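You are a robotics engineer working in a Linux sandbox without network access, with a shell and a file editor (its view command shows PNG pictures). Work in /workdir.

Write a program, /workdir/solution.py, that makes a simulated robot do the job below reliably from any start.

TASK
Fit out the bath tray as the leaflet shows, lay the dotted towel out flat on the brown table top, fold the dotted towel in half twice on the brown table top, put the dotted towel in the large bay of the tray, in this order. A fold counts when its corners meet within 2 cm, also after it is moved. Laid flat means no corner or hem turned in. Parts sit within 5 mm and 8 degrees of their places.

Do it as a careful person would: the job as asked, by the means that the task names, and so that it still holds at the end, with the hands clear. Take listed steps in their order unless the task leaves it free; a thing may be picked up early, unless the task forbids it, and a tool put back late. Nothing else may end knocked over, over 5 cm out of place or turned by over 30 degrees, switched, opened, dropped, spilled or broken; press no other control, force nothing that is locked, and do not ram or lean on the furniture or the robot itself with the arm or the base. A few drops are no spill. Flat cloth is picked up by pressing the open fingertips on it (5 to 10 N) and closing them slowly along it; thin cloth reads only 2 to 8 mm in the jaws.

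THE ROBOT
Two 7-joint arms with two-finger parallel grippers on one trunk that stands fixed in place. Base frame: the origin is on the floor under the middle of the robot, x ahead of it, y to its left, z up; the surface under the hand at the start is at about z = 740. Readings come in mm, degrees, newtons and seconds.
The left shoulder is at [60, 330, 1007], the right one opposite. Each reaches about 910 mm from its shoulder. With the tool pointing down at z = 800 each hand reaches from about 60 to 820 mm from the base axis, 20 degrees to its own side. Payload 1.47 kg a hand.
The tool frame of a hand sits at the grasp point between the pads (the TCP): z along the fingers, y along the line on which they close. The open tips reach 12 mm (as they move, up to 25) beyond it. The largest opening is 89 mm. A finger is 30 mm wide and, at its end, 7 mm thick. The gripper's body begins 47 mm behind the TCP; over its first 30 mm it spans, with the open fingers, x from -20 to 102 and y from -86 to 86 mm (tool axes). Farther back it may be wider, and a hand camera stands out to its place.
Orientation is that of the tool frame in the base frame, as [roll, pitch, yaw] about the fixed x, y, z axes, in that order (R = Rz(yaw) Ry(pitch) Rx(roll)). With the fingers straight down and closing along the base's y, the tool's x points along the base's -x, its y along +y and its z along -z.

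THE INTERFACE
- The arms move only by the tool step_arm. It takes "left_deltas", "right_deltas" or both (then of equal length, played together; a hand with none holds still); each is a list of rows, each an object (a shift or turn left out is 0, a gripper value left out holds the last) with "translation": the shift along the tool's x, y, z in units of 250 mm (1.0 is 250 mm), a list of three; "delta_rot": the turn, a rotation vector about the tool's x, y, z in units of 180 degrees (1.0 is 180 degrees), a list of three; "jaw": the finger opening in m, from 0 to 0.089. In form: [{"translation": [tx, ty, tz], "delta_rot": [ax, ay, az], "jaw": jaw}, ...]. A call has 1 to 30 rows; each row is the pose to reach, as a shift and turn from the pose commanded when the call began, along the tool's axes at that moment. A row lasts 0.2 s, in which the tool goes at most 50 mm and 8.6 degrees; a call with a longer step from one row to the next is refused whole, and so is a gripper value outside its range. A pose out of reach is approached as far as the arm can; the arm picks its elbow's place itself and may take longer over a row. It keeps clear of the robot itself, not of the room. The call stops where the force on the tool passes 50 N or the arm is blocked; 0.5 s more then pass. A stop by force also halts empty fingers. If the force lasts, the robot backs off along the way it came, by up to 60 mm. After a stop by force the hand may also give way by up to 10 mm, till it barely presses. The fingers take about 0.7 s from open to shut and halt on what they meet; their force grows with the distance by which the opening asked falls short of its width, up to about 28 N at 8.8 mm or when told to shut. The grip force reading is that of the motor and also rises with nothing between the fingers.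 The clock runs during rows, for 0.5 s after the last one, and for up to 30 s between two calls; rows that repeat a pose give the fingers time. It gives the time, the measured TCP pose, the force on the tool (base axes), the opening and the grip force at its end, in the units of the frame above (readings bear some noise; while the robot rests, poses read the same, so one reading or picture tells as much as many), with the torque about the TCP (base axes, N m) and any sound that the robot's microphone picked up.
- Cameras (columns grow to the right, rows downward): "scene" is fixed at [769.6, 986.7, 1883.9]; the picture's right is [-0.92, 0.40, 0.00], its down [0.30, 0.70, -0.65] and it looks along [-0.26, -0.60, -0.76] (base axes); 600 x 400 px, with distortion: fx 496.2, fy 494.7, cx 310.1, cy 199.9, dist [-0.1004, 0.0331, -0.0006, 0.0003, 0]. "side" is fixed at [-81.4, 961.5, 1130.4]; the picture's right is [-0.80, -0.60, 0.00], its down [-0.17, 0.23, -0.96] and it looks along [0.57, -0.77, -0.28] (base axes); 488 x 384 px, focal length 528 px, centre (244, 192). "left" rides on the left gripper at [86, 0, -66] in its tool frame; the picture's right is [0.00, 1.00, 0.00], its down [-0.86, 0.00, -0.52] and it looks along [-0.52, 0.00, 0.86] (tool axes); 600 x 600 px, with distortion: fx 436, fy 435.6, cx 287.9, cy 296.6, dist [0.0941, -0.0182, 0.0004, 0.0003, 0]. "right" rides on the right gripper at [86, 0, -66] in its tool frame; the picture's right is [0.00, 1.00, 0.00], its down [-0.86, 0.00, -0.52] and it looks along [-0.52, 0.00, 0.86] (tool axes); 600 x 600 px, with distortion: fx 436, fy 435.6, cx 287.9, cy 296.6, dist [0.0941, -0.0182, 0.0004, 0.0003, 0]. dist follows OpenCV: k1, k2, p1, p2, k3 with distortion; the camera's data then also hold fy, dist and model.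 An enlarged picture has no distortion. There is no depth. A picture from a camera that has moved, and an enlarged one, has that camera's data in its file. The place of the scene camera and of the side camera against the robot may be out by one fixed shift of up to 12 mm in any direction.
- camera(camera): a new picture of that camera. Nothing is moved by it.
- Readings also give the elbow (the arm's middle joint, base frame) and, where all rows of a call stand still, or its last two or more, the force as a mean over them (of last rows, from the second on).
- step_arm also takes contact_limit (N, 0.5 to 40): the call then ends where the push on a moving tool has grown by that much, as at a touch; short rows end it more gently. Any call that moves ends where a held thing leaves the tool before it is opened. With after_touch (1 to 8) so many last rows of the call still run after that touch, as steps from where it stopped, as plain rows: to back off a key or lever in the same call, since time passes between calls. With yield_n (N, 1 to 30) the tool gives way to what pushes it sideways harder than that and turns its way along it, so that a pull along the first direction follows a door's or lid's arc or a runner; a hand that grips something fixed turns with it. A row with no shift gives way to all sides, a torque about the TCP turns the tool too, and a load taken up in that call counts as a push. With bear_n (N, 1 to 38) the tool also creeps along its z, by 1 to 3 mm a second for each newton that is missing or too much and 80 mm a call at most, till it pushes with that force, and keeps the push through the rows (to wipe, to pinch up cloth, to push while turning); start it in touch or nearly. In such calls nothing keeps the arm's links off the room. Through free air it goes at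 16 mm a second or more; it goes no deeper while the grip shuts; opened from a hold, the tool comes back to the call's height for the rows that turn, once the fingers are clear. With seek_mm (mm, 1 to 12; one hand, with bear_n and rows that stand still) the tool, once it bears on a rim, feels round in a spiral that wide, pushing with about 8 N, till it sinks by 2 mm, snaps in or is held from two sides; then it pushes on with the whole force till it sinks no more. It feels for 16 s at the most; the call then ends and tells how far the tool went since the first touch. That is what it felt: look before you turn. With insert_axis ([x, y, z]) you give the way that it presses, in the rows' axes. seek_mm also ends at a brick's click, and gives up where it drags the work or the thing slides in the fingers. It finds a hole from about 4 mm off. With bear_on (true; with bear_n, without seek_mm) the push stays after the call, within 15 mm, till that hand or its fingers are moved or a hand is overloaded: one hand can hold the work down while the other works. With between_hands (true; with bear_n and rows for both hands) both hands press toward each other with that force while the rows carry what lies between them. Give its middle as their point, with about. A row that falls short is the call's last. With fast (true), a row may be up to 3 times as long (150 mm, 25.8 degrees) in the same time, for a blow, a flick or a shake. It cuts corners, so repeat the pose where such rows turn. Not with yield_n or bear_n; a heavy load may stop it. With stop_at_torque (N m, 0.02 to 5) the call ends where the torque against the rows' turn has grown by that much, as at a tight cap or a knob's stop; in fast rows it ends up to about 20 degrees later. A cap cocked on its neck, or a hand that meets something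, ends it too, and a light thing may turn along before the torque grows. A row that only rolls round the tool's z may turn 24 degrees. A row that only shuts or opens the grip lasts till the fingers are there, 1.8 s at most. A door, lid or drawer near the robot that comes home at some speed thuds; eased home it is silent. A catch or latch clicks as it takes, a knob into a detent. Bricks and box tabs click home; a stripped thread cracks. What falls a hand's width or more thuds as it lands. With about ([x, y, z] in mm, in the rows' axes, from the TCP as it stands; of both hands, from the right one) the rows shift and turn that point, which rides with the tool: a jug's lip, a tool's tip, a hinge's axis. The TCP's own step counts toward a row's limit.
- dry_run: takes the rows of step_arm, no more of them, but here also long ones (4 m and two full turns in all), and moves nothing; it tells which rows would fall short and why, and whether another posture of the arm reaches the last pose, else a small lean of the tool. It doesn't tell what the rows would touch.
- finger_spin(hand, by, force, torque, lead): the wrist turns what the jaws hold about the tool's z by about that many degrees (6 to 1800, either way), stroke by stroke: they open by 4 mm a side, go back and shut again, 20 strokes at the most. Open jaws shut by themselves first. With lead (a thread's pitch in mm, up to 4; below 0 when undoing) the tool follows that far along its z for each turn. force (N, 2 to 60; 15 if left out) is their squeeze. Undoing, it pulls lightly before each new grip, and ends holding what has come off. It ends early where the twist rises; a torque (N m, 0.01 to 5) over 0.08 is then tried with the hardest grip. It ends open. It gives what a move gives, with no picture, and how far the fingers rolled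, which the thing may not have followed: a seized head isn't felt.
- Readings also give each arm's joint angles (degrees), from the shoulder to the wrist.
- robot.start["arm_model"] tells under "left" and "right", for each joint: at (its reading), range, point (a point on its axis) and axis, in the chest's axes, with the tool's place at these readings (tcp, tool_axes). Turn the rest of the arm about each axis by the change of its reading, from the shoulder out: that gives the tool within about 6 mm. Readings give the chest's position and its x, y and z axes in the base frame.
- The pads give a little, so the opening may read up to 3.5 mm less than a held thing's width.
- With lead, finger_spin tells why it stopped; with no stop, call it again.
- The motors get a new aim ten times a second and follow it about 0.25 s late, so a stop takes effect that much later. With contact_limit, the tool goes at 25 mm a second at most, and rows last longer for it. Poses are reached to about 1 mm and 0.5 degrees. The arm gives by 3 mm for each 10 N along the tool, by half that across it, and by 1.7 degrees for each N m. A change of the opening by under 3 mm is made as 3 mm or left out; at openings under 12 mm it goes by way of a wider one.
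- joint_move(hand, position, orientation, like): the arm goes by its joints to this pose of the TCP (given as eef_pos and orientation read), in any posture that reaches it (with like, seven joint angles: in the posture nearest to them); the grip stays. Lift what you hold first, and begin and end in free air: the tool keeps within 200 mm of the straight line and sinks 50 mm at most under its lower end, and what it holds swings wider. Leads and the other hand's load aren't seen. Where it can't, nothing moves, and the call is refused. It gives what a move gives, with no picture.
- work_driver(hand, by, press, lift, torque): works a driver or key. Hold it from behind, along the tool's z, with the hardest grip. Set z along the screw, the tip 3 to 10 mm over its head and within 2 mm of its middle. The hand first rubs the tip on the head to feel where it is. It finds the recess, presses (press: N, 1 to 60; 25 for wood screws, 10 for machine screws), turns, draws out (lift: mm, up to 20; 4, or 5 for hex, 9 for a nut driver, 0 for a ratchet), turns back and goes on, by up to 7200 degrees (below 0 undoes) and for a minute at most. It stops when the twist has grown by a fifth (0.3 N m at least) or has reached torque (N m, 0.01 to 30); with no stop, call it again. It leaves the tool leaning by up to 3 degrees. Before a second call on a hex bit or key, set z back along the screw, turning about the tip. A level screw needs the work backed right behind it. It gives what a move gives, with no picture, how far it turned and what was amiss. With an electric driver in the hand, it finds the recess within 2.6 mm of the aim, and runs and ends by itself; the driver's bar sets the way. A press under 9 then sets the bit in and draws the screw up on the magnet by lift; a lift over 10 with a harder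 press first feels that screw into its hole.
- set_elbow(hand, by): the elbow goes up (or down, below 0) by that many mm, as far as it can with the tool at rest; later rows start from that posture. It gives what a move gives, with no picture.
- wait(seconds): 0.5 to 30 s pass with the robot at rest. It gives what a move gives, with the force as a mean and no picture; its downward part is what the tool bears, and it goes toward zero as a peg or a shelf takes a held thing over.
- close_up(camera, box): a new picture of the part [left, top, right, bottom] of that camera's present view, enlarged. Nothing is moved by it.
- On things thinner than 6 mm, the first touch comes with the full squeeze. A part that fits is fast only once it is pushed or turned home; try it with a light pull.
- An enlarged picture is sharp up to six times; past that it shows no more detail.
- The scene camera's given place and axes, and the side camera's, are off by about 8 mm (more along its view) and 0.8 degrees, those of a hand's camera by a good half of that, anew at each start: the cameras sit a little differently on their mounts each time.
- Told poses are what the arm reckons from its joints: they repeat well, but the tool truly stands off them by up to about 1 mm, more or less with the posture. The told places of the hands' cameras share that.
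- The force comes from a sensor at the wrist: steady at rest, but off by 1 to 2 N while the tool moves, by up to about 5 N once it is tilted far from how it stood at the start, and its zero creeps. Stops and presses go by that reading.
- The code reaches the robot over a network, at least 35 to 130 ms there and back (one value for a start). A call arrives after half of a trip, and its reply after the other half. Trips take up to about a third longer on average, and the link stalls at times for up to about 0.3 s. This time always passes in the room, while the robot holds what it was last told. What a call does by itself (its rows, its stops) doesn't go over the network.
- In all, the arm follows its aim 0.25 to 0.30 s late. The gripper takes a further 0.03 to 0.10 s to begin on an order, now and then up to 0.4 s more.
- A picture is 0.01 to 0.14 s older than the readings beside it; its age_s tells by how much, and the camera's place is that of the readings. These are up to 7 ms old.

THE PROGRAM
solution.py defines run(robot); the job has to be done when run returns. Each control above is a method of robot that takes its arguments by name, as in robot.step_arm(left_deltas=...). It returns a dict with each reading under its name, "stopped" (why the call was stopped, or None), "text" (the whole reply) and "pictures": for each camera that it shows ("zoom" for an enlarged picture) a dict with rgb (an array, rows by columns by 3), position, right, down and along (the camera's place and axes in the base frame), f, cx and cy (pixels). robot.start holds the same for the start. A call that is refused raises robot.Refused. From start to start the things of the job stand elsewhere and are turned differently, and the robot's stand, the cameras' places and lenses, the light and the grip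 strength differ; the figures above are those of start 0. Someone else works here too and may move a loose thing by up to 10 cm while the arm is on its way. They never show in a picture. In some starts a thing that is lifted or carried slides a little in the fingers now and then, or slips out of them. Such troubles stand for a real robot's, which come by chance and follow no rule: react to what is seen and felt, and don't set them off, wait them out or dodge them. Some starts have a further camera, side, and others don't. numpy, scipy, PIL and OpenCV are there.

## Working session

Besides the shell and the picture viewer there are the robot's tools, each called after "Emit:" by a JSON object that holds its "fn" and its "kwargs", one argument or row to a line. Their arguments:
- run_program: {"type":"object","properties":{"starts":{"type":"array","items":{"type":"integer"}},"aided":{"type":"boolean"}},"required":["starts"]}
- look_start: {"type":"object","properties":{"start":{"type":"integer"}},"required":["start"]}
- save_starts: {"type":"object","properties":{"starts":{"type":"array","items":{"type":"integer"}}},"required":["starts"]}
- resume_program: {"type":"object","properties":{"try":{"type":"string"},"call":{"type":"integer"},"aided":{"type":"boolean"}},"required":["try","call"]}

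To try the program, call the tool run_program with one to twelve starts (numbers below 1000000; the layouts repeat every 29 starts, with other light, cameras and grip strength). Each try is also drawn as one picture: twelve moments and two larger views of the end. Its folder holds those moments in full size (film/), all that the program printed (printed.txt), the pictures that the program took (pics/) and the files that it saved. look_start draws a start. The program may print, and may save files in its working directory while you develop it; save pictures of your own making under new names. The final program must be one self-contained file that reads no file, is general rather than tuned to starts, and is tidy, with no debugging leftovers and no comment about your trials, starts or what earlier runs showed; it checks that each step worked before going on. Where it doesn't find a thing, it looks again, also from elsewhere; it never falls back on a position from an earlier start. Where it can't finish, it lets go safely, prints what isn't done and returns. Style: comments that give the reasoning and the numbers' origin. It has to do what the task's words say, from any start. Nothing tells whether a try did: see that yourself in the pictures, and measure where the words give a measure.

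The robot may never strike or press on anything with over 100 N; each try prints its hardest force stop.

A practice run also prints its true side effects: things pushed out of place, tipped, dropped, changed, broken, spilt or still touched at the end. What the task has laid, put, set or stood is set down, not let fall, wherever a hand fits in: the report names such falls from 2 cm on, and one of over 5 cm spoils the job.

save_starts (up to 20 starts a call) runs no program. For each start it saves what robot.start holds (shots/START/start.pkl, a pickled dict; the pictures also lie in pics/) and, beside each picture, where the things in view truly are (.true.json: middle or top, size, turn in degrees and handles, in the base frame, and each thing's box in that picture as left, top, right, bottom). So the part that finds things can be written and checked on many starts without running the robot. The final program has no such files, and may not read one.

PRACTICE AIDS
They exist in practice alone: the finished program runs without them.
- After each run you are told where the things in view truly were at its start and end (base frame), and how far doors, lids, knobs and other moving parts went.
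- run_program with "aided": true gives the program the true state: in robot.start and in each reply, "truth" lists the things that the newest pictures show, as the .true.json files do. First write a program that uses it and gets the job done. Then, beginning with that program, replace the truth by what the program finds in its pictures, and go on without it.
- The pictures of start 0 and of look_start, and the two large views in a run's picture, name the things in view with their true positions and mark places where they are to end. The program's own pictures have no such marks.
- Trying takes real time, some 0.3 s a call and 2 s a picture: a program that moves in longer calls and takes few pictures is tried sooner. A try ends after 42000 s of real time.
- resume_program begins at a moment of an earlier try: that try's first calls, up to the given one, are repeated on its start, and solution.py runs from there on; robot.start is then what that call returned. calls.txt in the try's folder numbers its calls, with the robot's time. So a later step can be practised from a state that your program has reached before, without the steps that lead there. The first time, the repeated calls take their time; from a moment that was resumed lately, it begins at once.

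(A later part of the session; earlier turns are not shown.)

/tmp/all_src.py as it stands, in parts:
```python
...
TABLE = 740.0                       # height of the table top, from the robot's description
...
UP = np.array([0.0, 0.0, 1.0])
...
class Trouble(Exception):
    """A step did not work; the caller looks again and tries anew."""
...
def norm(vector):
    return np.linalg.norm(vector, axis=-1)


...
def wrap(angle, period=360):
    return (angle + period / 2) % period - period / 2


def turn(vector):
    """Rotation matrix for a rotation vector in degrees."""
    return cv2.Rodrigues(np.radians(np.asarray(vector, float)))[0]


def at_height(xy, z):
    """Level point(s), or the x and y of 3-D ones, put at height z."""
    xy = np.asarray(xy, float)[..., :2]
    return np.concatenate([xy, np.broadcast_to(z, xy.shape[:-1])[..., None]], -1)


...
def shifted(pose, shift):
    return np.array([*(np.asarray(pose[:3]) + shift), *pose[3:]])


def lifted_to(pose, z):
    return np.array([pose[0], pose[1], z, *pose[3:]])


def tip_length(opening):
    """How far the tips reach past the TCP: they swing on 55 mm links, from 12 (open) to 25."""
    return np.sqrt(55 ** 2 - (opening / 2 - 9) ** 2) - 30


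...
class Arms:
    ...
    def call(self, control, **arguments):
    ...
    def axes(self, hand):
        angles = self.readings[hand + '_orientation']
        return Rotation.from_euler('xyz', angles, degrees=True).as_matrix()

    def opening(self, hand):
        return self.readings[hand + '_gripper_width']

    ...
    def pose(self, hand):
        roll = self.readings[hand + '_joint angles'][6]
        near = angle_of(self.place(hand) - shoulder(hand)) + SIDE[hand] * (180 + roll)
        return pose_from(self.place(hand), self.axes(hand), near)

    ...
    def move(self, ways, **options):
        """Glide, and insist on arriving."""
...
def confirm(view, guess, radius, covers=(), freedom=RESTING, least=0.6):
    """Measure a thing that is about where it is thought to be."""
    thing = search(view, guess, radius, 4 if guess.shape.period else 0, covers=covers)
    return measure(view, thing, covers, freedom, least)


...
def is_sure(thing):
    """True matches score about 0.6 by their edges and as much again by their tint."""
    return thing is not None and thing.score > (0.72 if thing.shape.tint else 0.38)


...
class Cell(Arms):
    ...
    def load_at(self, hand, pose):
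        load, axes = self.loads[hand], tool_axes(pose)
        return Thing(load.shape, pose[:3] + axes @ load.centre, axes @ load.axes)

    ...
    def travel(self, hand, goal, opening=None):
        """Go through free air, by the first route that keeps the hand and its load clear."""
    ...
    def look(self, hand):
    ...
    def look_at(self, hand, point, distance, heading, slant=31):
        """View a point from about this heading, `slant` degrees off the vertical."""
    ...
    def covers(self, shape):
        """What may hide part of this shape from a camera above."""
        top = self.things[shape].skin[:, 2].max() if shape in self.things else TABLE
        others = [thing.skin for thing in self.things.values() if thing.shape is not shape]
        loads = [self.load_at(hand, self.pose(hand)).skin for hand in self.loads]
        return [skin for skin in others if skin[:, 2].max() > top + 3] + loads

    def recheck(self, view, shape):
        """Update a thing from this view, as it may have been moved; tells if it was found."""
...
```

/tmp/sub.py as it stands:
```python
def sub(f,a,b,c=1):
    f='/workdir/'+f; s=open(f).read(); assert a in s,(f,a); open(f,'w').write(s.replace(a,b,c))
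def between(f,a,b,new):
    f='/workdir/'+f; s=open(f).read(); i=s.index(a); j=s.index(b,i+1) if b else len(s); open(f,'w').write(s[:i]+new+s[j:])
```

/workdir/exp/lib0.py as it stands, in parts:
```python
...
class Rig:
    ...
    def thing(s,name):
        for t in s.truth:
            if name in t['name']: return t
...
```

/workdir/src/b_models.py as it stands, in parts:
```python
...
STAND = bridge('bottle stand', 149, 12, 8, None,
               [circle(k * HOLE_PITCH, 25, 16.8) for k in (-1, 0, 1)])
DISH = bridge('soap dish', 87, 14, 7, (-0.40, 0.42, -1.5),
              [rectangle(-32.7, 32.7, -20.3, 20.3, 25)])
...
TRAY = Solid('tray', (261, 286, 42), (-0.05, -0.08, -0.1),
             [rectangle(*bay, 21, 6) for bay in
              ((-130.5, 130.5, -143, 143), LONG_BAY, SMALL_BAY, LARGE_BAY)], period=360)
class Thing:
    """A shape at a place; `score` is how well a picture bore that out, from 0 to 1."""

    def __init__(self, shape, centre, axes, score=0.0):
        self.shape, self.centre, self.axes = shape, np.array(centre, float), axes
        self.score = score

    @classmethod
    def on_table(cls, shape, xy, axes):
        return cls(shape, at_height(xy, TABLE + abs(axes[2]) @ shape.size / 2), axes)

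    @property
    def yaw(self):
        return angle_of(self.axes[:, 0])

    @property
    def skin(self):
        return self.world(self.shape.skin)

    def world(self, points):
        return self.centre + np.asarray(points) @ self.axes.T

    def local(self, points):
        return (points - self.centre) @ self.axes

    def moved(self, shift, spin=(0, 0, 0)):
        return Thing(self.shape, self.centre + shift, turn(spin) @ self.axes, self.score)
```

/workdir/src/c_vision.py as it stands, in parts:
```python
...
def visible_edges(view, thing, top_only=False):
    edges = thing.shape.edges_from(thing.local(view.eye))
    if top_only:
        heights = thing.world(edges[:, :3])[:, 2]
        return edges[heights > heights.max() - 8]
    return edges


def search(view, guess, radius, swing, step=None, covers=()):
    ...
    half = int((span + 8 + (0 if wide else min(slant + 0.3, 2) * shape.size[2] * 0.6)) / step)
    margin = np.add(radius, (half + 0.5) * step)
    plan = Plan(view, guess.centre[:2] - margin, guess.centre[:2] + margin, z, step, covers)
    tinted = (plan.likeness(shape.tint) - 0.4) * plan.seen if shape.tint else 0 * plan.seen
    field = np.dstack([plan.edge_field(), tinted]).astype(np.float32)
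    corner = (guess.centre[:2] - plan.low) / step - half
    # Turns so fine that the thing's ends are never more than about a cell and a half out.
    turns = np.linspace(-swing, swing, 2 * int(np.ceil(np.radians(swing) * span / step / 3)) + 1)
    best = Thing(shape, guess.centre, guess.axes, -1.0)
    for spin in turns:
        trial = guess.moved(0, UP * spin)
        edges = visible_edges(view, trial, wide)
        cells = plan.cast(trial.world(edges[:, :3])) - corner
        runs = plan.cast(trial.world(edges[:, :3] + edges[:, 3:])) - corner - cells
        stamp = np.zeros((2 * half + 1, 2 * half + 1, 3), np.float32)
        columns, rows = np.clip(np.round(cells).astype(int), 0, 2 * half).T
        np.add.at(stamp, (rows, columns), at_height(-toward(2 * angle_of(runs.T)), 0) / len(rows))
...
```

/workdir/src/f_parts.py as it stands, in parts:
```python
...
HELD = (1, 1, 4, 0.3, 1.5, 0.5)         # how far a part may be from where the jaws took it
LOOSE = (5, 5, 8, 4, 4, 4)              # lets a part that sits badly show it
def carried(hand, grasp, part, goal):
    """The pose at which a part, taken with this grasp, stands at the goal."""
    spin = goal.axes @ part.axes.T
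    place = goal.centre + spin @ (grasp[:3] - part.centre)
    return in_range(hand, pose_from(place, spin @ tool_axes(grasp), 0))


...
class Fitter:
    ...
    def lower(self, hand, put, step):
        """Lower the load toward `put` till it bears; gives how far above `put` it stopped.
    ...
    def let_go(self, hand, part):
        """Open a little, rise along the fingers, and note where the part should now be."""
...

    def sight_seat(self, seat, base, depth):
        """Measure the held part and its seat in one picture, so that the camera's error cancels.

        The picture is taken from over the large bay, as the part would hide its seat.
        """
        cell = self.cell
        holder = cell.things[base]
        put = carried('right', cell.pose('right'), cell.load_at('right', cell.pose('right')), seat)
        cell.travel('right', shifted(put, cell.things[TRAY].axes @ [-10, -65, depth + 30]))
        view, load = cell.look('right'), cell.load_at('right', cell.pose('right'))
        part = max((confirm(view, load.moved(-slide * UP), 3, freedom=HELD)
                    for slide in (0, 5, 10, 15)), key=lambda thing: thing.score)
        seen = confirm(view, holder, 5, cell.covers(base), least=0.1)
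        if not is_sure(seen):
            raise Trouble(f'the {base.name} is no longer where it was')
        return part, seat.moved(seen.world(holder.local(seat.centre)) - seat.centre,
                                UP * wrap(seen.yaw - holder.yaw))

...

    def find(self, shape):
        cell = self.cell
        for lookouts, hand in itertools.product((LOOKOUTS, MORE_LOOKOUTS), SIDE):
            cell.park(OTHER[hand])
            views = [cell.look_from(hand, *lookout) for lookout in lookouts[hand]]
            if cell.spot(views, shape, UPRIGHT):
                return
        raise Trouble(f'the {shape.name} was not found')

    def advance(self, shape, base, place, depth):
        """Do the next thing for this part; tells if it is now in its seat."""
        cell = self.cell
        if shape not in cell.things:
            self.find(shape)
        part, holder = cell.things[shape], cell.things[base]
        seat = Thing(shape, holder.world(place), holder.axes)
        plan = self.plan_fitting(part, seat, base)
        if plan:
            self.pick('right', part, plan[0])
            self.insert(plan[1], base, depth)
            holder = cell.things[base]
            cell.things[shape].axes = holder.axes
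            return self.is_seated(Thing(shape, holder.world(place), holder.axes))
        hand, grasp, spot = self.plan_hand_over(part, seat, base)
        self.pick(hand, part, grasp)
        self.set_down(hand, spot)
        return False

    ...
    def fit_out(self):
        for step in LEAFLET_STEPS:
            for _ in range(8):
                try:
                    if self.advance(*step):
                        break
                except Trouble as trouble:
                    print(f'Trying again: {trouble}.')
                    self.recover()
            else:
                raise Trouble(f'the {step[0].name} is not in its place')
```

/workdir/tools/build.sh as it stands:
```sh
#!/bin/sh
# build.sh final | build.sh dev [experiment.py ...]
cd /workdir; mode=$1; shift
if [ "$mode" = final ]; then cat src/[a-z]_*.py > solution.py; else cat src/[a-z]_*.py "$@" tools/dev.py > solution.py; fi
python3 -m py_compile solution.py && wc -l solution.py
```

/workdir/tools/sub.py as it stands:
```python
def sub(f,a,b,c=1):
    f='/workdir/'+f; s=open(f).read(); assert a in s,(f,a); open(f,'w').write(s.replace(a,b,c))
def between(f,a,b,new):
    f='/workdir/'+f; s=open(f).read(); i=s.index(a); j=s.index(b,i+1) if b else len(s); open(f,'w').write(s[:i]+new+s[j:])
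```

View /tmp/v/a.png

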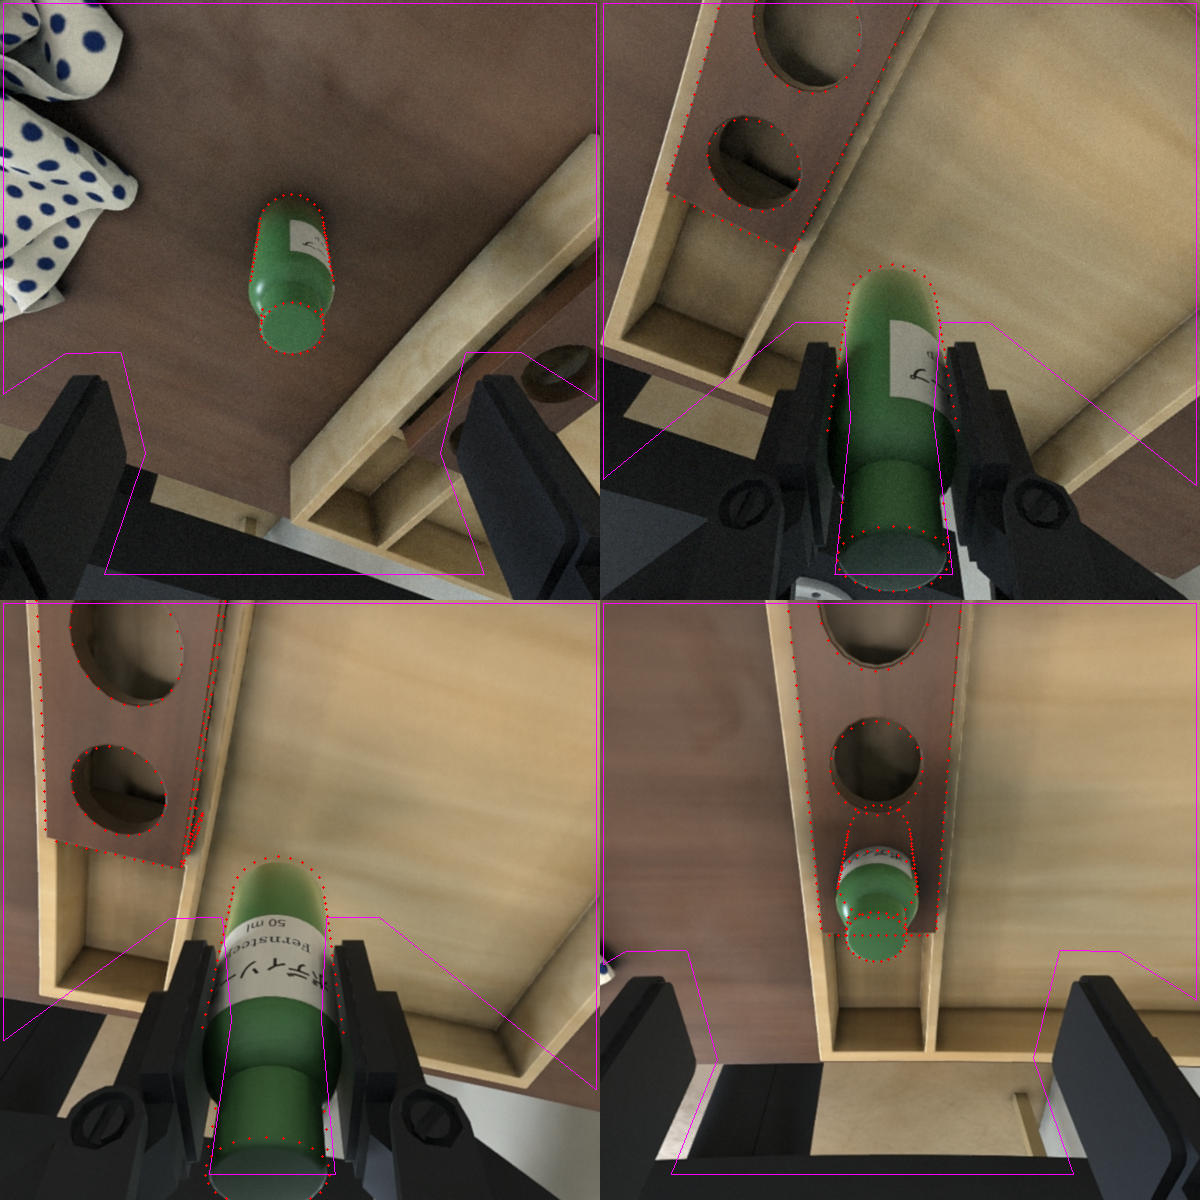

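```bash
cd /workdir && ls runs/003_start0 runs/003_start0/pics pics | head -40; ls /tmp/v | head -50; ls runs/006_start2/pics | tr '\n' ' '
```

```text
pics:

runs/003_start0:
calls.txt
film
film.png
pics
printed.txt
solution.py

runs/003_start0/pics:
000_left.json
000_left.png
000_right.json
000_right.png
000_scene.json
000_scene.png
000_side.json
000_side.png
001_zoom.json
001_zoom.png
003_right.json
003_right.png
004_zoom.json
004_zoom.png
005_zoom.json
005_zoom.png
a.png
b.png
000_left.json 000_left.png 000_right.json 000_right.png 000_scene.json 000_scene.png 000_side.json 000_side.png 003_left.json 003_left.png 006_right.json 006_right.png 008_left.json 008_left.png 009_right.json 009_right.png 012_left.json 012_left.png 013_right.json 013_right.png 015_right.json 015_right.png 018_right.json 018_right.png 020_right.json 020_right.png 023_right.json 023_right.png 027_left.json 027_left.png 029_left.json 029_left.png 032_left.json 032_left.png 034_left.json 034_left.png 037_left.json 037_left.png 039_left.json 039_left.png 
```

View /workdir/runs/003_start0/pics/004_zoom.png

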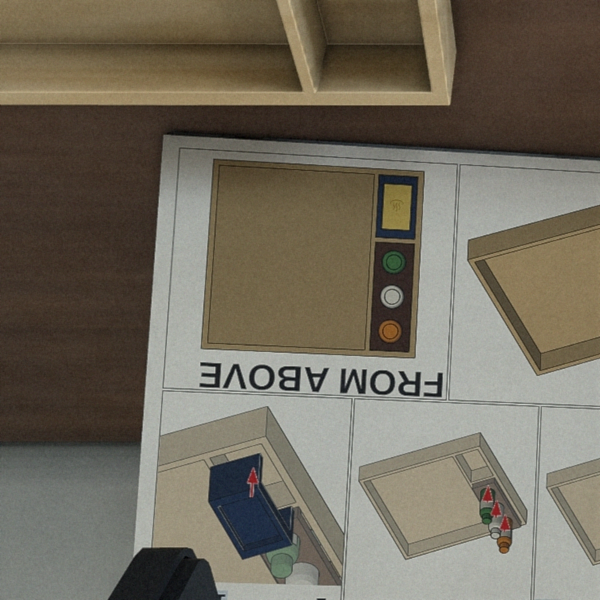

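```bash
cd /workdir && python3 -c "
from PIL import Image
a=Image.open('runs/003_start0/pics/004_zoom.png').crop((440,450,560,570)).rotate(180).resize((600,600),Image.BICUBIC)
b=Image.open('runs/003_start0/pics/005_zoom.png').rotate(180)
s=Image.new('RGB',(1200,600)); s.paste(a,(0,0)); s.paste(b,(600,0)); s.save('/tmp/v/a.png')"
```

```text
(no output)
```

View /tmp/v/a.png

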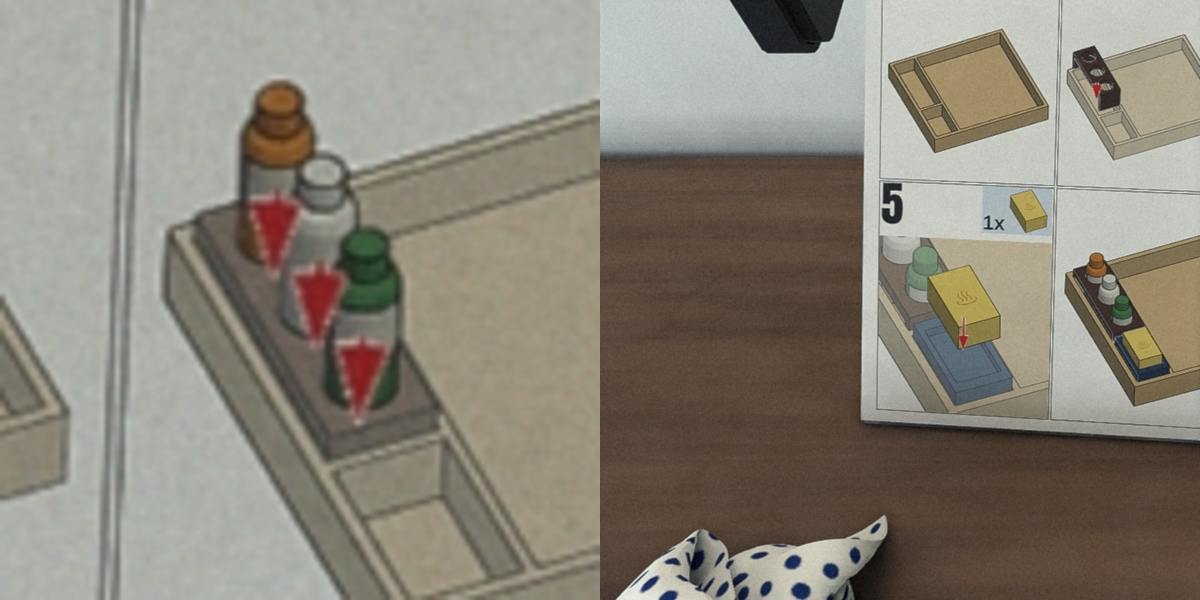

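```bash
cd /workdir && python3 - <<'EOF'
exec(open('tools/sub.py').read())
f='src/b_models.py'
sub(f,'''    """A shape at a place; `score` is how well a picture bore that out, from 0 to 1."""

    def __init__(self, shape, centre, axes, score=0.0):
        self.shape, self.centre, self.axes = shape, np.array(centre, float), axes
        self.score = score
''','''    """A shape at a place, `sunk` so deep in a seat; `score` is how well a picture bore it out."""

    def __init__(self, shape, centre, axes, sunk=0.0):
        self.shape, self.centre, self.axes = shape, np.array(centre, float), axes
        self.sunk, self.score = sunk, -1.0
''')
sub(f,"turn(spin) @ self.axes, self.score)","turn(spin) @ self.axes, self.sunk)")
f='src/c_vision.py'
sub(f,'''    if top_only:
        heights = thing.world(edges[:, :3])[:, 2]
        return edges[heights > heights.max() - 8]
    return edges
''','''    heights = thing.world(edges[:, :3])[:, 2]
    return edges[heights >= (heights.max() - 8 if top_only else heights.min() + thing.sunk)]
''')
sub(f,"best = Thing(shape, guess.centre, guess.axes, -1.0)","best = guess.moved(0)")
f='src/f_parts.py'
between(f,"    def sight_seat(","    def find(",'''    def sight_seat(self, seat, base):
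        """Measure the seat and the held part in one picture, so that the camera's error cancels.

        The picture is taken from over the large bay, as the part would hide its seat. Only the
        square-edged parts can be measured in the jaws: the others mirror the tray.
        """
        cell = self.cell
        holder = cell.things[base]
        put = carried('right', cell.pose('right'), cell.load_at('right', cell.pose('right')), seat)
        cell.travel('right', shifted(put, cell.things[TRAY].axes @ [-10, -65, seat.sunk + 30]))
        view, part = cell.look('right'), cell.load_at('right', cell.pose('right'))
        if part.shape in (STAND, DISH):
            slid = [confirm(view, part.moved(-slide * UP), 2, freedom=HELD)
                    for slide in (0, 4, 8, 12, 16)]
            part = max(filter(is_sure, slid), key=lambda thing: thing.score, default=part)
        seen = confirm(view, holder, 5, cell.covers(base), least=0.1)
        if not is_sure(seen):
            raise Trouble(f'the {base.name} is no longer where it was')
        return part, seat.moved(seen.world(holder.local(seat.centre)) - seat.centre,
                                UP * wrap(seen.yaw - holder.yaw))

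    def insert(self, seat, base):
        """Put the right hand's part into its seat, which leaves under 1 mm of play a side."""
        cell = self.cell
        part, seat = self.sight_seat(seat, base)
        put = carried('right', cell.pose('right'), part, seat)
        mouth = put[2] + seat.sunk
        tips_clear = cell.things[base].skin[:, 2].max() + tip_length(cell.opening('right')) + 1
        put = lifted_to(put, max(put[2] - 1, tips_clear))
        cell.move({'right': lifted_to(put, mouth + 18)})
        # A part that has slid in the jaws reaches the bottom early, by 12 mm at the most.
        deep_enough = min(12, mouth - put[2] - 2)
        if self.lower('right', put, 2.5) > deep_enough:
            cell.call('step_arm', right_deltas=[{}] * 3, bear_n=6, seek_mm=5)
            if self.lower('right', put, 2.5) > 12:
                raise Trouble(f'the {part.shape.name} does not go in')
        self.let_go('right', seat)

    # The steps ---------------------------------------------------------------------------------

    def is_seated(self, seat):
        """Judge from a fresh picture; the task allows 5 mm and 8 degrees."""
        cell, shape = self.cell, seat.shape
        view = cell.look_at('right', at_height(seat.centre, TABLE + 56), 190, 180)
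        part = confirm(view, seat, 8, cell.covers(shape), LOOSE)
        if not cell.recheck(view, shape):
            del cell.things[shape]
        return (is_sure(part) and norm(part.centre - seat.centre) < 4.5
                and part.axes[2, 2] > np.cos(np.radians(5)))

''')
sub(f,"seat = Thing(shape, holder.world(place), holder.axes)","seat = Thing(shape, holder.world(place), holder.axes, depth)")
sub(f,"self.insert(plan[1], base, depth)","self.insert(plan[1], base)")
sub(f,"Thing(shape, holder.world(place), holder.axes))","Thing(shape, holder.world(place), holder.axes, depth))")
sub(f,"        for _ in range(8):","        for _ in range(6):")
EOF
cat > tools/sum.sh <<'EOF'
#!/bin/sh
# sum.sh run-number : one-line events of each start
for d in /workdir/runs/$1_start*; do echo "## $d"; grep -hE "SEATED|Trying|Not done|seek|FITTED|Error|END|left the|${2:-XXXX}" $d/log.txt | cut -c1-${3:-150}; done
EOF
chmod +x tools/sum.sh; tools/build.sh dev
```

```text
1325 solution.py
```

Emit:
{"fn": "run_program", "kwargs": {
  "starts": [0,2,10,22,24,26],
  "aided": true
}}

```text
start 0: the program ran to its end; ended at 165 s after 76 calls; force stops 0; side effects: bt body is still touched; picture: runs/009_start0/film.png
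truly, at the start (base frame, mm): bottle stand middle [387.0, 312.0, 765.0], turned 120.0 degrees; small shampoo bottle middle [572.0, 503.0, 785.0], turned -98.0 degrees; small conditioner bottle middle [422.0, 605.0, 785.0], turned 71.0 degrees; small body wash bottle middle [437.0, 496.0, 785.0], turned 69.0 degrees; blue soap dish middle [529.0, 281.0, 765.0], turned 45.0 degrees; yuzu soap middle [503.0, 422.0, 753.0], turned 2.0 degrees; dotted towel middle [505.0, 148.0, 762.0], its own corners [[503.0, 128.0, 741.0], [618.0, 114.0, 748.0], [429.0, 98.0, 772.0], [340.0, 139.0, 741.0]], 22% lying open; brown table top top [640.0, 50.0, 740.0], turned -90.0 degrees; large bay of the tray top [475.0, -280.0, 746.0], turned -90.0 degrees; leaflet middle [765.0, -68.0, 873.0], turned -94.0 degrees; cypress bath tray middle [475.0, -250.0, 761.0], turned -90.0 degrees
truly, at the end (base frame, mm): bottle stand middle [521.0, -141.0, 771.0], turned 90.0 degrees; small shampoo bottle middle [572.0, 503.0, 785.0], turned -98.0 degrees; small conditioner bottle middle [422.0, 605.0, 785.0], turned 71.0 degrees; small body wash bottle middle [462.0, -206.0, 871.0], turned 34.0 degrees; blue soap dish middle [529.0, 281.0, 765.0], turned 45.0 degrees; yuzu soap middle [503.0, 422.0, 753.0], turned 2.0 degrees; dotted towel middle [505.0, 148.0, 762.0], its own corners [[503.0, 128.0, 741.0], [618.0, 114.0, 748.0], [429.0, 98.0, 772.0], [340.0, 139.0, 741.0]], 22% lying open; brown table top top [640.0, 50.0, 740.0], turned -90.0 degrees; large bay of the tray top [475.0, -280.0, 746.0], turned -90.0 degrees; cypress bath tray middle [475.0, -250.0, 761.0], turned -90.0 degrees; leaflet middle [765.0, -68.0, 873.0], turned -94.0 degrees
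EXC

start 2: the program ran to its end; ended at 152 s after 76 calls; force stops 0; side effects: bt body is still touched; picture: runs/009_start2/film.png
truly, at the start (base frame, mm): bottle stand middle [430.0, 383.0, 765.0], turned 119.0 degrees; small shampoo bottle middle [240.0, 450.0, 785.0], turned 43.0 degrees; small conditioner bottle middle [472.0, 263.0, 785.0], turned 93.0 degrees; small body wash bottle middle [322.0, 480.0, 785.0], turned 105.0 degrees; blue soap dish middle [708.0, 456.0, 765.0], turned -17.0 degrees; yuzu soap middle [423.0, 525.0, 753.0], turned -126.0 degrees; dotted towel middle [379.0, 52.0, 763.0], its own corners [[408.0, 62.0, 741.0], [503.0, 31.0, 752.0], [308.0, -28.0, 781.0], [230.0, 4.0, 741.0]], 23% lying open; brown table top top [540.0, 50.0, 740.0], turned -90.0 degrees; large bay of the tray top [375.0, -280.0, 746.0], turned -90.0 degrees; cypress bath tray middle [375.0, -250.0, 761.0], turned -90.0 degrees; leaflet middle [717.0, 99.0, 873.0], turned -87.0 degrees
truly, at the end (base frame, mm): bottle stand middle [422.0, -142.0, 771.0], turned 90.0 degrees; small shampoo bottle middle [240.0, 450.0, 785.0], turned 43.0 degrees; small conditioner bottle middle [472.0, 263.0, 785.0], turned 93.0 degrees; small body wash bottle middle [363.0, -209.0, 871.0], turned 84.0 degrees; blue soap dish middle [708.0, 456.0, 765.0], turned -17.0 degrees; yuzu soap middle [423.0, 525.0, 753.0], turned -126.0 degrees; dotted towel middle [379.0, 52.0, 763.0], its own corners [[408.0, 62.0, 741.0], [503.0, 31.0, 752.0], [308.0, -28.0, 781.0], [230.0, 4.0, 741.0]], 23% lying open; brown table top top [540.0, 50.0, 740.0], turned -90.0 degrees; large bay of the tray top [375.0, -280.0, 746.0], turned -90.0 degrees;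 cypress bath tray middle [375.0, -250.0, 761.0], turned -90.0 degrees
EXC

start 10: the program ran to its end; ended at 133 s after 55 calls; force stops 0; side effects: none; picture: runs/009_start10/film.png
truly, at the start (base frame, mm): bottle stand middle [406.0, 431.0, 765.0], turned 99.0 degrees; small shampoo bottle middle [357.0, 284.0, 785.0], turned -132.0 degrees; small conditioner bottle middle [367.0, 171.0, 785.0], turned 108.0 degrees; small body wash bottle middle [614.0, 226.0, 785.0], turned 38.0 degrees; blue soap dish middle [747.0, 184.0, 765.0], turned -18.0 degrees; yuzu soap middle [534.0, 188.0, 753.0], turned -9.0 degrees; dotted towel middle [429.0, -46.0, 762.0], its own corners [[433.0, -50.0, 741.0], [547.0, -91.0, 749.0], [334.0, -64.0, 766.0], [267.0, -65.0, 741.0]], 23% lying open; brown table top top [590.0, -100.0, 740.0], turned -90.0 degrees; large bay of the tray top [425.0, -430.0, 746.0], turned -90.0 degrees; cypress bath tray middle [425.0, -400.0, 761.0], turned -90.0 degrees; leaflet middle [713.0, -130.0, 873.0], turned -87.0 degrees; folded blue t-shirt middle [422.0, 975.0, 771.0], turned -89.0 degrees; folded blue t-shirt middle [425.0, 980.0, 750.0], turned -91.0 degrees
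truly, at the end (base frame, mm): bottle stand middle [469.0, -288.0, 771.0], turned 90.0 degrees; small shampoo bottle middle [357.0, 284.0, 785.0], turned -132.0 degrees; small conditioner bottle middle [367.0, 171.0, 785.0], turned 108.0 degrees; small body wash bottle middle [614.0, 226.0, 785.0], turned 38.0 degrees; blue soap dish middle [747.0, 184.0, 765.0], turned -18.0 degrees; yuzu soap middle [534.0, 188.0, 753.0], turned -9.0 degrees; dotted towel middle [429.0, -46.0, 762.0], its own corners [[433.0, -50.0, 741.0], [547.0, -91.0, 749.0], [334.0, -64.0, 766.0], [267.0, -65.0, 741.0]], 23% lying open; brown table top top [590.0, -100.0, 740.0], turned -90.0 degrees; large bay of the tray top [422.0, -426.0, 746.0], turned -90.0 degrees; cypress bath tray middle [422.0, -396.0, 761.0], turned -90.0 degrees; leaflet middle [713.0, -130.0, 873.0], turned -87.0 degrees

start 22: the program ran to its end; ended at 322 s after 160 calls; force stops 0; side effects: none; picture: runs/009_start22/film.png
truly, at the start (base frame, mm): bottle stand middle [528.0, 181.0, 765.0], turned -92.0 degrees; small shampoo bottle middle [689.0, 30.0, 785.0], turned 103.0 degrees; small conditioner bottle middle [804.0, 296.0, 785.0], turned -24.0 degrees; small body wash bottle middle [537.0, 283.0, 785.0], turned -93.0 degrees; blue soap dish middle [497.0, 82.0, 765.0], turned 50.0 degrees; yuzu soap middle [689.0, 264.0, 753.0], turned 99.0 degrees; dotted towel middle [613.0, -132.0, 763.0], its own corners [[629.0, -132.0, 741.0], [741.0, -152.0, 752.0], [527.0, -165.0, 761.0], [445.0, -146.0, 742.0]], 22% lying open; brown table top top [740.0, -150.0, 740.0], turned -90.0 degrees; large bay of the tray top [575.0, -480.0, 746.0], turned -90.0 degrees; cypress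 bath tray middle [575.0, -450.0, 761.0], turned -90.0 degrees
truly, at the end (base frame, mm): bottle stand middle [624.0, -341.0, 771.0], turned -90.0 degrees; small shampoo bottle middle [689.0, 30.0, 785.0], turned 103.0 degrees; small conditioner bottle middle [623.0, -340.0, 791.0], turned -45.0 degrees; small body wash bottle middle [575.0, -340.0, 791.0], turned 146.0 degrees; blue soap dish middle [497.0, 82.0, 765.0], turned 50.0 degrees; yuzu soap middle [689.0, 264.0, 753.0], turned 99.0 degrees; dotted towel middle [613.0, -132.0, 763.0], its own corners [[629.0, -132.0, 741.0], [741.0, -152.0, 752.0], [527.0, -165.0, 761.0], [445.0, -146.0, 742.0]], 22% lying open; brown table top top [740.0, -150.0, 740.0], turned -90.0 degrees; large bay of the tray top [577.0, -479.0, 746.0], turned -90.0 degrees; cypress bath tray middle [577.0, -449.0, 761.0], turned -90.0 degrees

start 24: the program ran to its end; ended at 389 s after 194 calls; force stops 0; side effects: none; picture: runs/009_start24/film.png
truly, at the start (base frame, mm): bottle stand middle [533.0, 400.0, 765.0], turned 122.0 degrees; small shampoo bottle middle [861.0, 359.0, 785.0], turned -18.0 degrees; small conditioner bottle middle [663.0, 379.0, 785.0], turned -130.0 degrees; small body wash bottle middle [695.0, 509.0, 785.0], turned 144.0 degrees; blue soap dish middle [818.0, 467.0, 765.0], turned 9.0 degrees; yuzu soap middle [636.0, 228.0, 753.0], turned 20.0 degrees; dotted towel middle [575.0, 48.0, 759.0], its own corners [[601.0, 49.0, 741.0], [673.0, -35.0, 752.0], [469.0, 57.0, 748.0], [416.0, 105.0, 741.0]], 25% lying open; brown table top top [740.0, 0.0, 740.0], turned -90.0 degrees; large bay of the tray top [575.0, -330.0, 746.0], turned -90.0 degrees; cypress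 bath tray middle [575.0, -300.0, 761.0], turned -90.0 degrees
truly, at the end (base frame, mm): bottle stand middle [619.0, -191.0, 771.0], turned 90.0 degrees; small shampoo bottle middle [667.0, -190.0, 791.0], turned -61.0 degrees; small conditioner bottle middle [619.0, -190.0, 791.0], turned -123.0 degrees; small body wash bottle middle [572.0, -192.0, 791.0], turned 116.0 degrees; blue soap dish middle [495.0, -191.0, 771.0], turned -90.0 degrees; yuzu soap middle [494.0, -190.0, 801.0], turned 91.0 degrees; dotted towel middle [575.0, 48.0, 759.0], its own corners [[601.0, 49.0, 741.0], [673.0, -35.0, 752.0], [469.0, 57.0, 747.0], [416.0, 105.0, 741.0]], 25% lying open; brown table top top [740.0, 0.0, 740.0], turned -90.0 degrees; large bay of the tray top [574.0, -330.0, 746.0], turned -90.0 degrees; cypress bath tray middle [574.0, -300.0, 761.0], turned -90.0 degrees

start 26: the program ran to its end; ended at 412 s after 205 calls; force stops 0; side effects: none; picture: runs/009_start26/film.png
truly, at the start (base frame, mm): bottle stand middle [401.0, 242.0, 765.0], turned -117.0 degrees; small shampoo bottle middle [460.0, 375.0, 785.0], turned 163.0 degrees; small conditioner bottle middle [631.0, 419.0, 785.0], turned 152.0 degrees; small body wash bottle middle [619.0, 313.0, 785.0], turned 110.0 degrees; blue soap dish middle [450.0, 474.0, 765.0], turned -14.0 degrees; yuzu soap middle [536.0, 279.0, 753.0], turned 129.0 degrees; dotted towel middle [477.0, 4.0, 762.0], its own corners [[489.0, 9.0, 741.0], [602.0, -14.0, 752.0], [402.0, -54.0, 767.0], [342.0, -68.0, 741.0]], 21% lying open; brown table top top [640.0, -50.0, 740.0], turned -90.0 degrees; large bay of the tray top [475.0, -380.0, 746.0], turned -90.0 degrees; cypress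 bath tray middle [475.0, -350.0, 761.0], turned -90.0 degrees; leaflet middle [804.0, -154.0, 873.0], turned -72.0 degrees
truly, at the end (base frame, mm): bottle stand middle [518.0, -247.0, 771.0], turned -91.0 degrees; small shampoo bottle middle [566.0, -248.0, 791.0], turned 78.0 degrees; small conditioner bottle middle [518.0, -246.0, 791.0], turned 124.0 degrees; small body wash bottle middle [470.0, -247.0, 791.0], turned 89.0 degrees; blue soap dish middle [393.0, -246.0, 771.0], turned -91.0 degrees; yuzu soap middle [391.0, -244.0, 801.0], turned 89.0 degrees; dotted towel middle [477.0, 4.0, 762.0], its own corners [[489.0, 9.0, 741.0], [602.0, -14.0, 752.0], [402.0, -54.0, 767.0], [342.0, -68.0, 741.0]], 21% lying open; brown table top top [640.0, -50.0, 740.0], turned -90.0 degrees; large bay of the tray top [470.0, -384.0, 746.0], turned -91.0 degrees; cypress bath tray middle [470.0, -354.0, 761.0], turned -91.0 degrees; leaflet middle [804.0, -154.0, 873.0], turned -72.0 degrees
```

```bash
cd /workdir; tools/sum.sh 009
```

```text
## /workdir/runs/009_start0
[54 119s 498r] SEATED <bottle stand [521.5,-140.9,771.0] y0.6 t0.0 s-1.00> true[521.0,-141.0,771.0] y180.0 t0
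[76 165s 692r] END
## /workdir/runs/009_start10
[51 128s 548r]   seek: 
[55 133s 567r] NOT SEATED <bottle stand [472.3,-291.5,771.0] y0.2 t0.0 s-1.00> true[469.0,-288.0,771.0] y180.0 t0
[55 133s 567r] Trying again: no hand can take the bottle stand where it stands.
[55 133s 568r] Trying again: no hand can take the bottle stand where it stands.
[55 133s 568r] Trying again: no hand can take the bottle stand where it stands.
[55 133s 569r] Trying again: no hand can take the bottle stand where it stands.
[55 133s 569r] Not done: the bottle stand is not in its place.
[55 133s 569r] END
## /workdir/runs/009_start2
[54 111s 442r] SEATED <bottle stand [421.6,-141.1,771.0] y1.0 t0.0 s-1.00> true[422.0,-142.0,771.0] y180.0 t0
[76 152s 612r] END
## /workdir/runs/009_start22
[41 94s 386r] SEATED <bottle stand [622.6,-341.8,771.0] y-0.1 t0.0 s-1.00> true[624.0,-341.0,771.0] y0.0 t0
[69 150s 633r] SEATED <green bottle [575.8,-340.6,791.0] y-0.5 t0.0 s-1.00> true[575.0,-340.0,791.0] y236.0 t0
[97 206s 893r] NOT SEATED <white bottle [624.2,-341.0,791.0] y-0.5 t0.0 s-1.00> true[623.0,-340.0,791.0] y45.0 t0
[118 246s 1059r] Trying again: the white bottle is no longer where it was.
[138 284s 1222r] Trying again: the white bottle is no longer where it was.
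[158 319s 1372r] Trying again: the white bottle has moved.
[160 322s 1383r] Trying again: the white bottle is no longer where it was.
[160 322s 1383r] Not done: the white bottle is not in its place.
[160 322s 1383r] END
## /workdir/runs/009_start24
[54 116s 483r] SEATED <bottle stand [621.6,-190.9,771.0] y0.5 t0.0 s-1.00> true[623.0,-192.0,771.0] y181.0 t0
[82 169s 712r] SEATED <green bottle [573.8,-192.1,791.0] y1.2 t0.0 s-1.00> true[574.0,-192.0,791.0] y206.0 t0
[110 221s 956r] SEATED <white bottle [622.2,-191.1,791.0] y1.2 t0.0 s-1.00> true[621.0,-191.0,791.0] y-34.0 t0
[138 275s 1202r] SEATED <orange bottle [670.6,-190.1,791.0] y1.2 t0.0 s-1.00> true[668.0,-191.0,791.0] y29.0 t0
[166 336s 1476r] SEATED <soap dish [496.1,-191.9,771.0] y0.5 t0.0 s-1.00> true[495.0,-191.0,771.0] y0.0 t0
[194 389s 1726r] SEATED <soap [494.5,-191.4,803.0] y0.6 t0.0 s-1.00> true[494.0,-190.0,801.0] y181.0 t0
[194 389s 1726r] FITTED
[194 389s 1726r] END
## /workdir/runs/009_start26
[31 78s 307r] Trying again: the fingers met something on their way round the bottle stand.
[35 82s 323r] Trying again: the bottle stand has moved.
[63 135s 552r] SEATED <bottle stand [522.6,-242.3,771.0] y-0.2 t0.0 s-1.00> true[522.0,-242.0,771.0] y0.0 t0
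[91 187s 791r] SEATED <green bottle [473.5,-242.3,791.0] y-0.1 t0.0 s-1.00> true[474.0,-243.0,791.0] y180.0 t0
[119 240s 1046r] SEATED <white bottle [521.9,-242.4,791.0] y-0.1 t0.0 s-1.00> true[521.0,-241.0,791.0] y215.0 t0
[147 293s 1290r] SEATED <orange bottle [570.3,-242.5,791.0] y-0.1 t0.0 s-1.00> true[569.0,-243.0,791.0] y168.0 t0
[172 344s 1554r]   seek: 
[176 347s 1567r] SEATED <soap dish [397.1,-241.9,771.0] y-0.2 t0.0 s-1.00> true[396.0,-243.0,771.0] y0.0 t0
[201 408s 1850r]   seek: 
[205 412s 1865r] NOT SEATED <soap [396.7,-243.2,803.0] y-0.7 t0.0 s-1.00> true[391.0,-244.0,801.0] y179.0 t0
[205 412s 1866r] Trying again: no hand can take the soap where it stands.
[205 412s 1866r] Trying again: no hand can take the soap where it stands.
[205 412s 1866r] Trying again: no hand can take the soap where it stands.
[205 412s 1867r] Trying again: no hand can take the soap where it stands.
[205 412s 1867r] Not done: the soap is not in its place.
[205 412s 1867r] END
```

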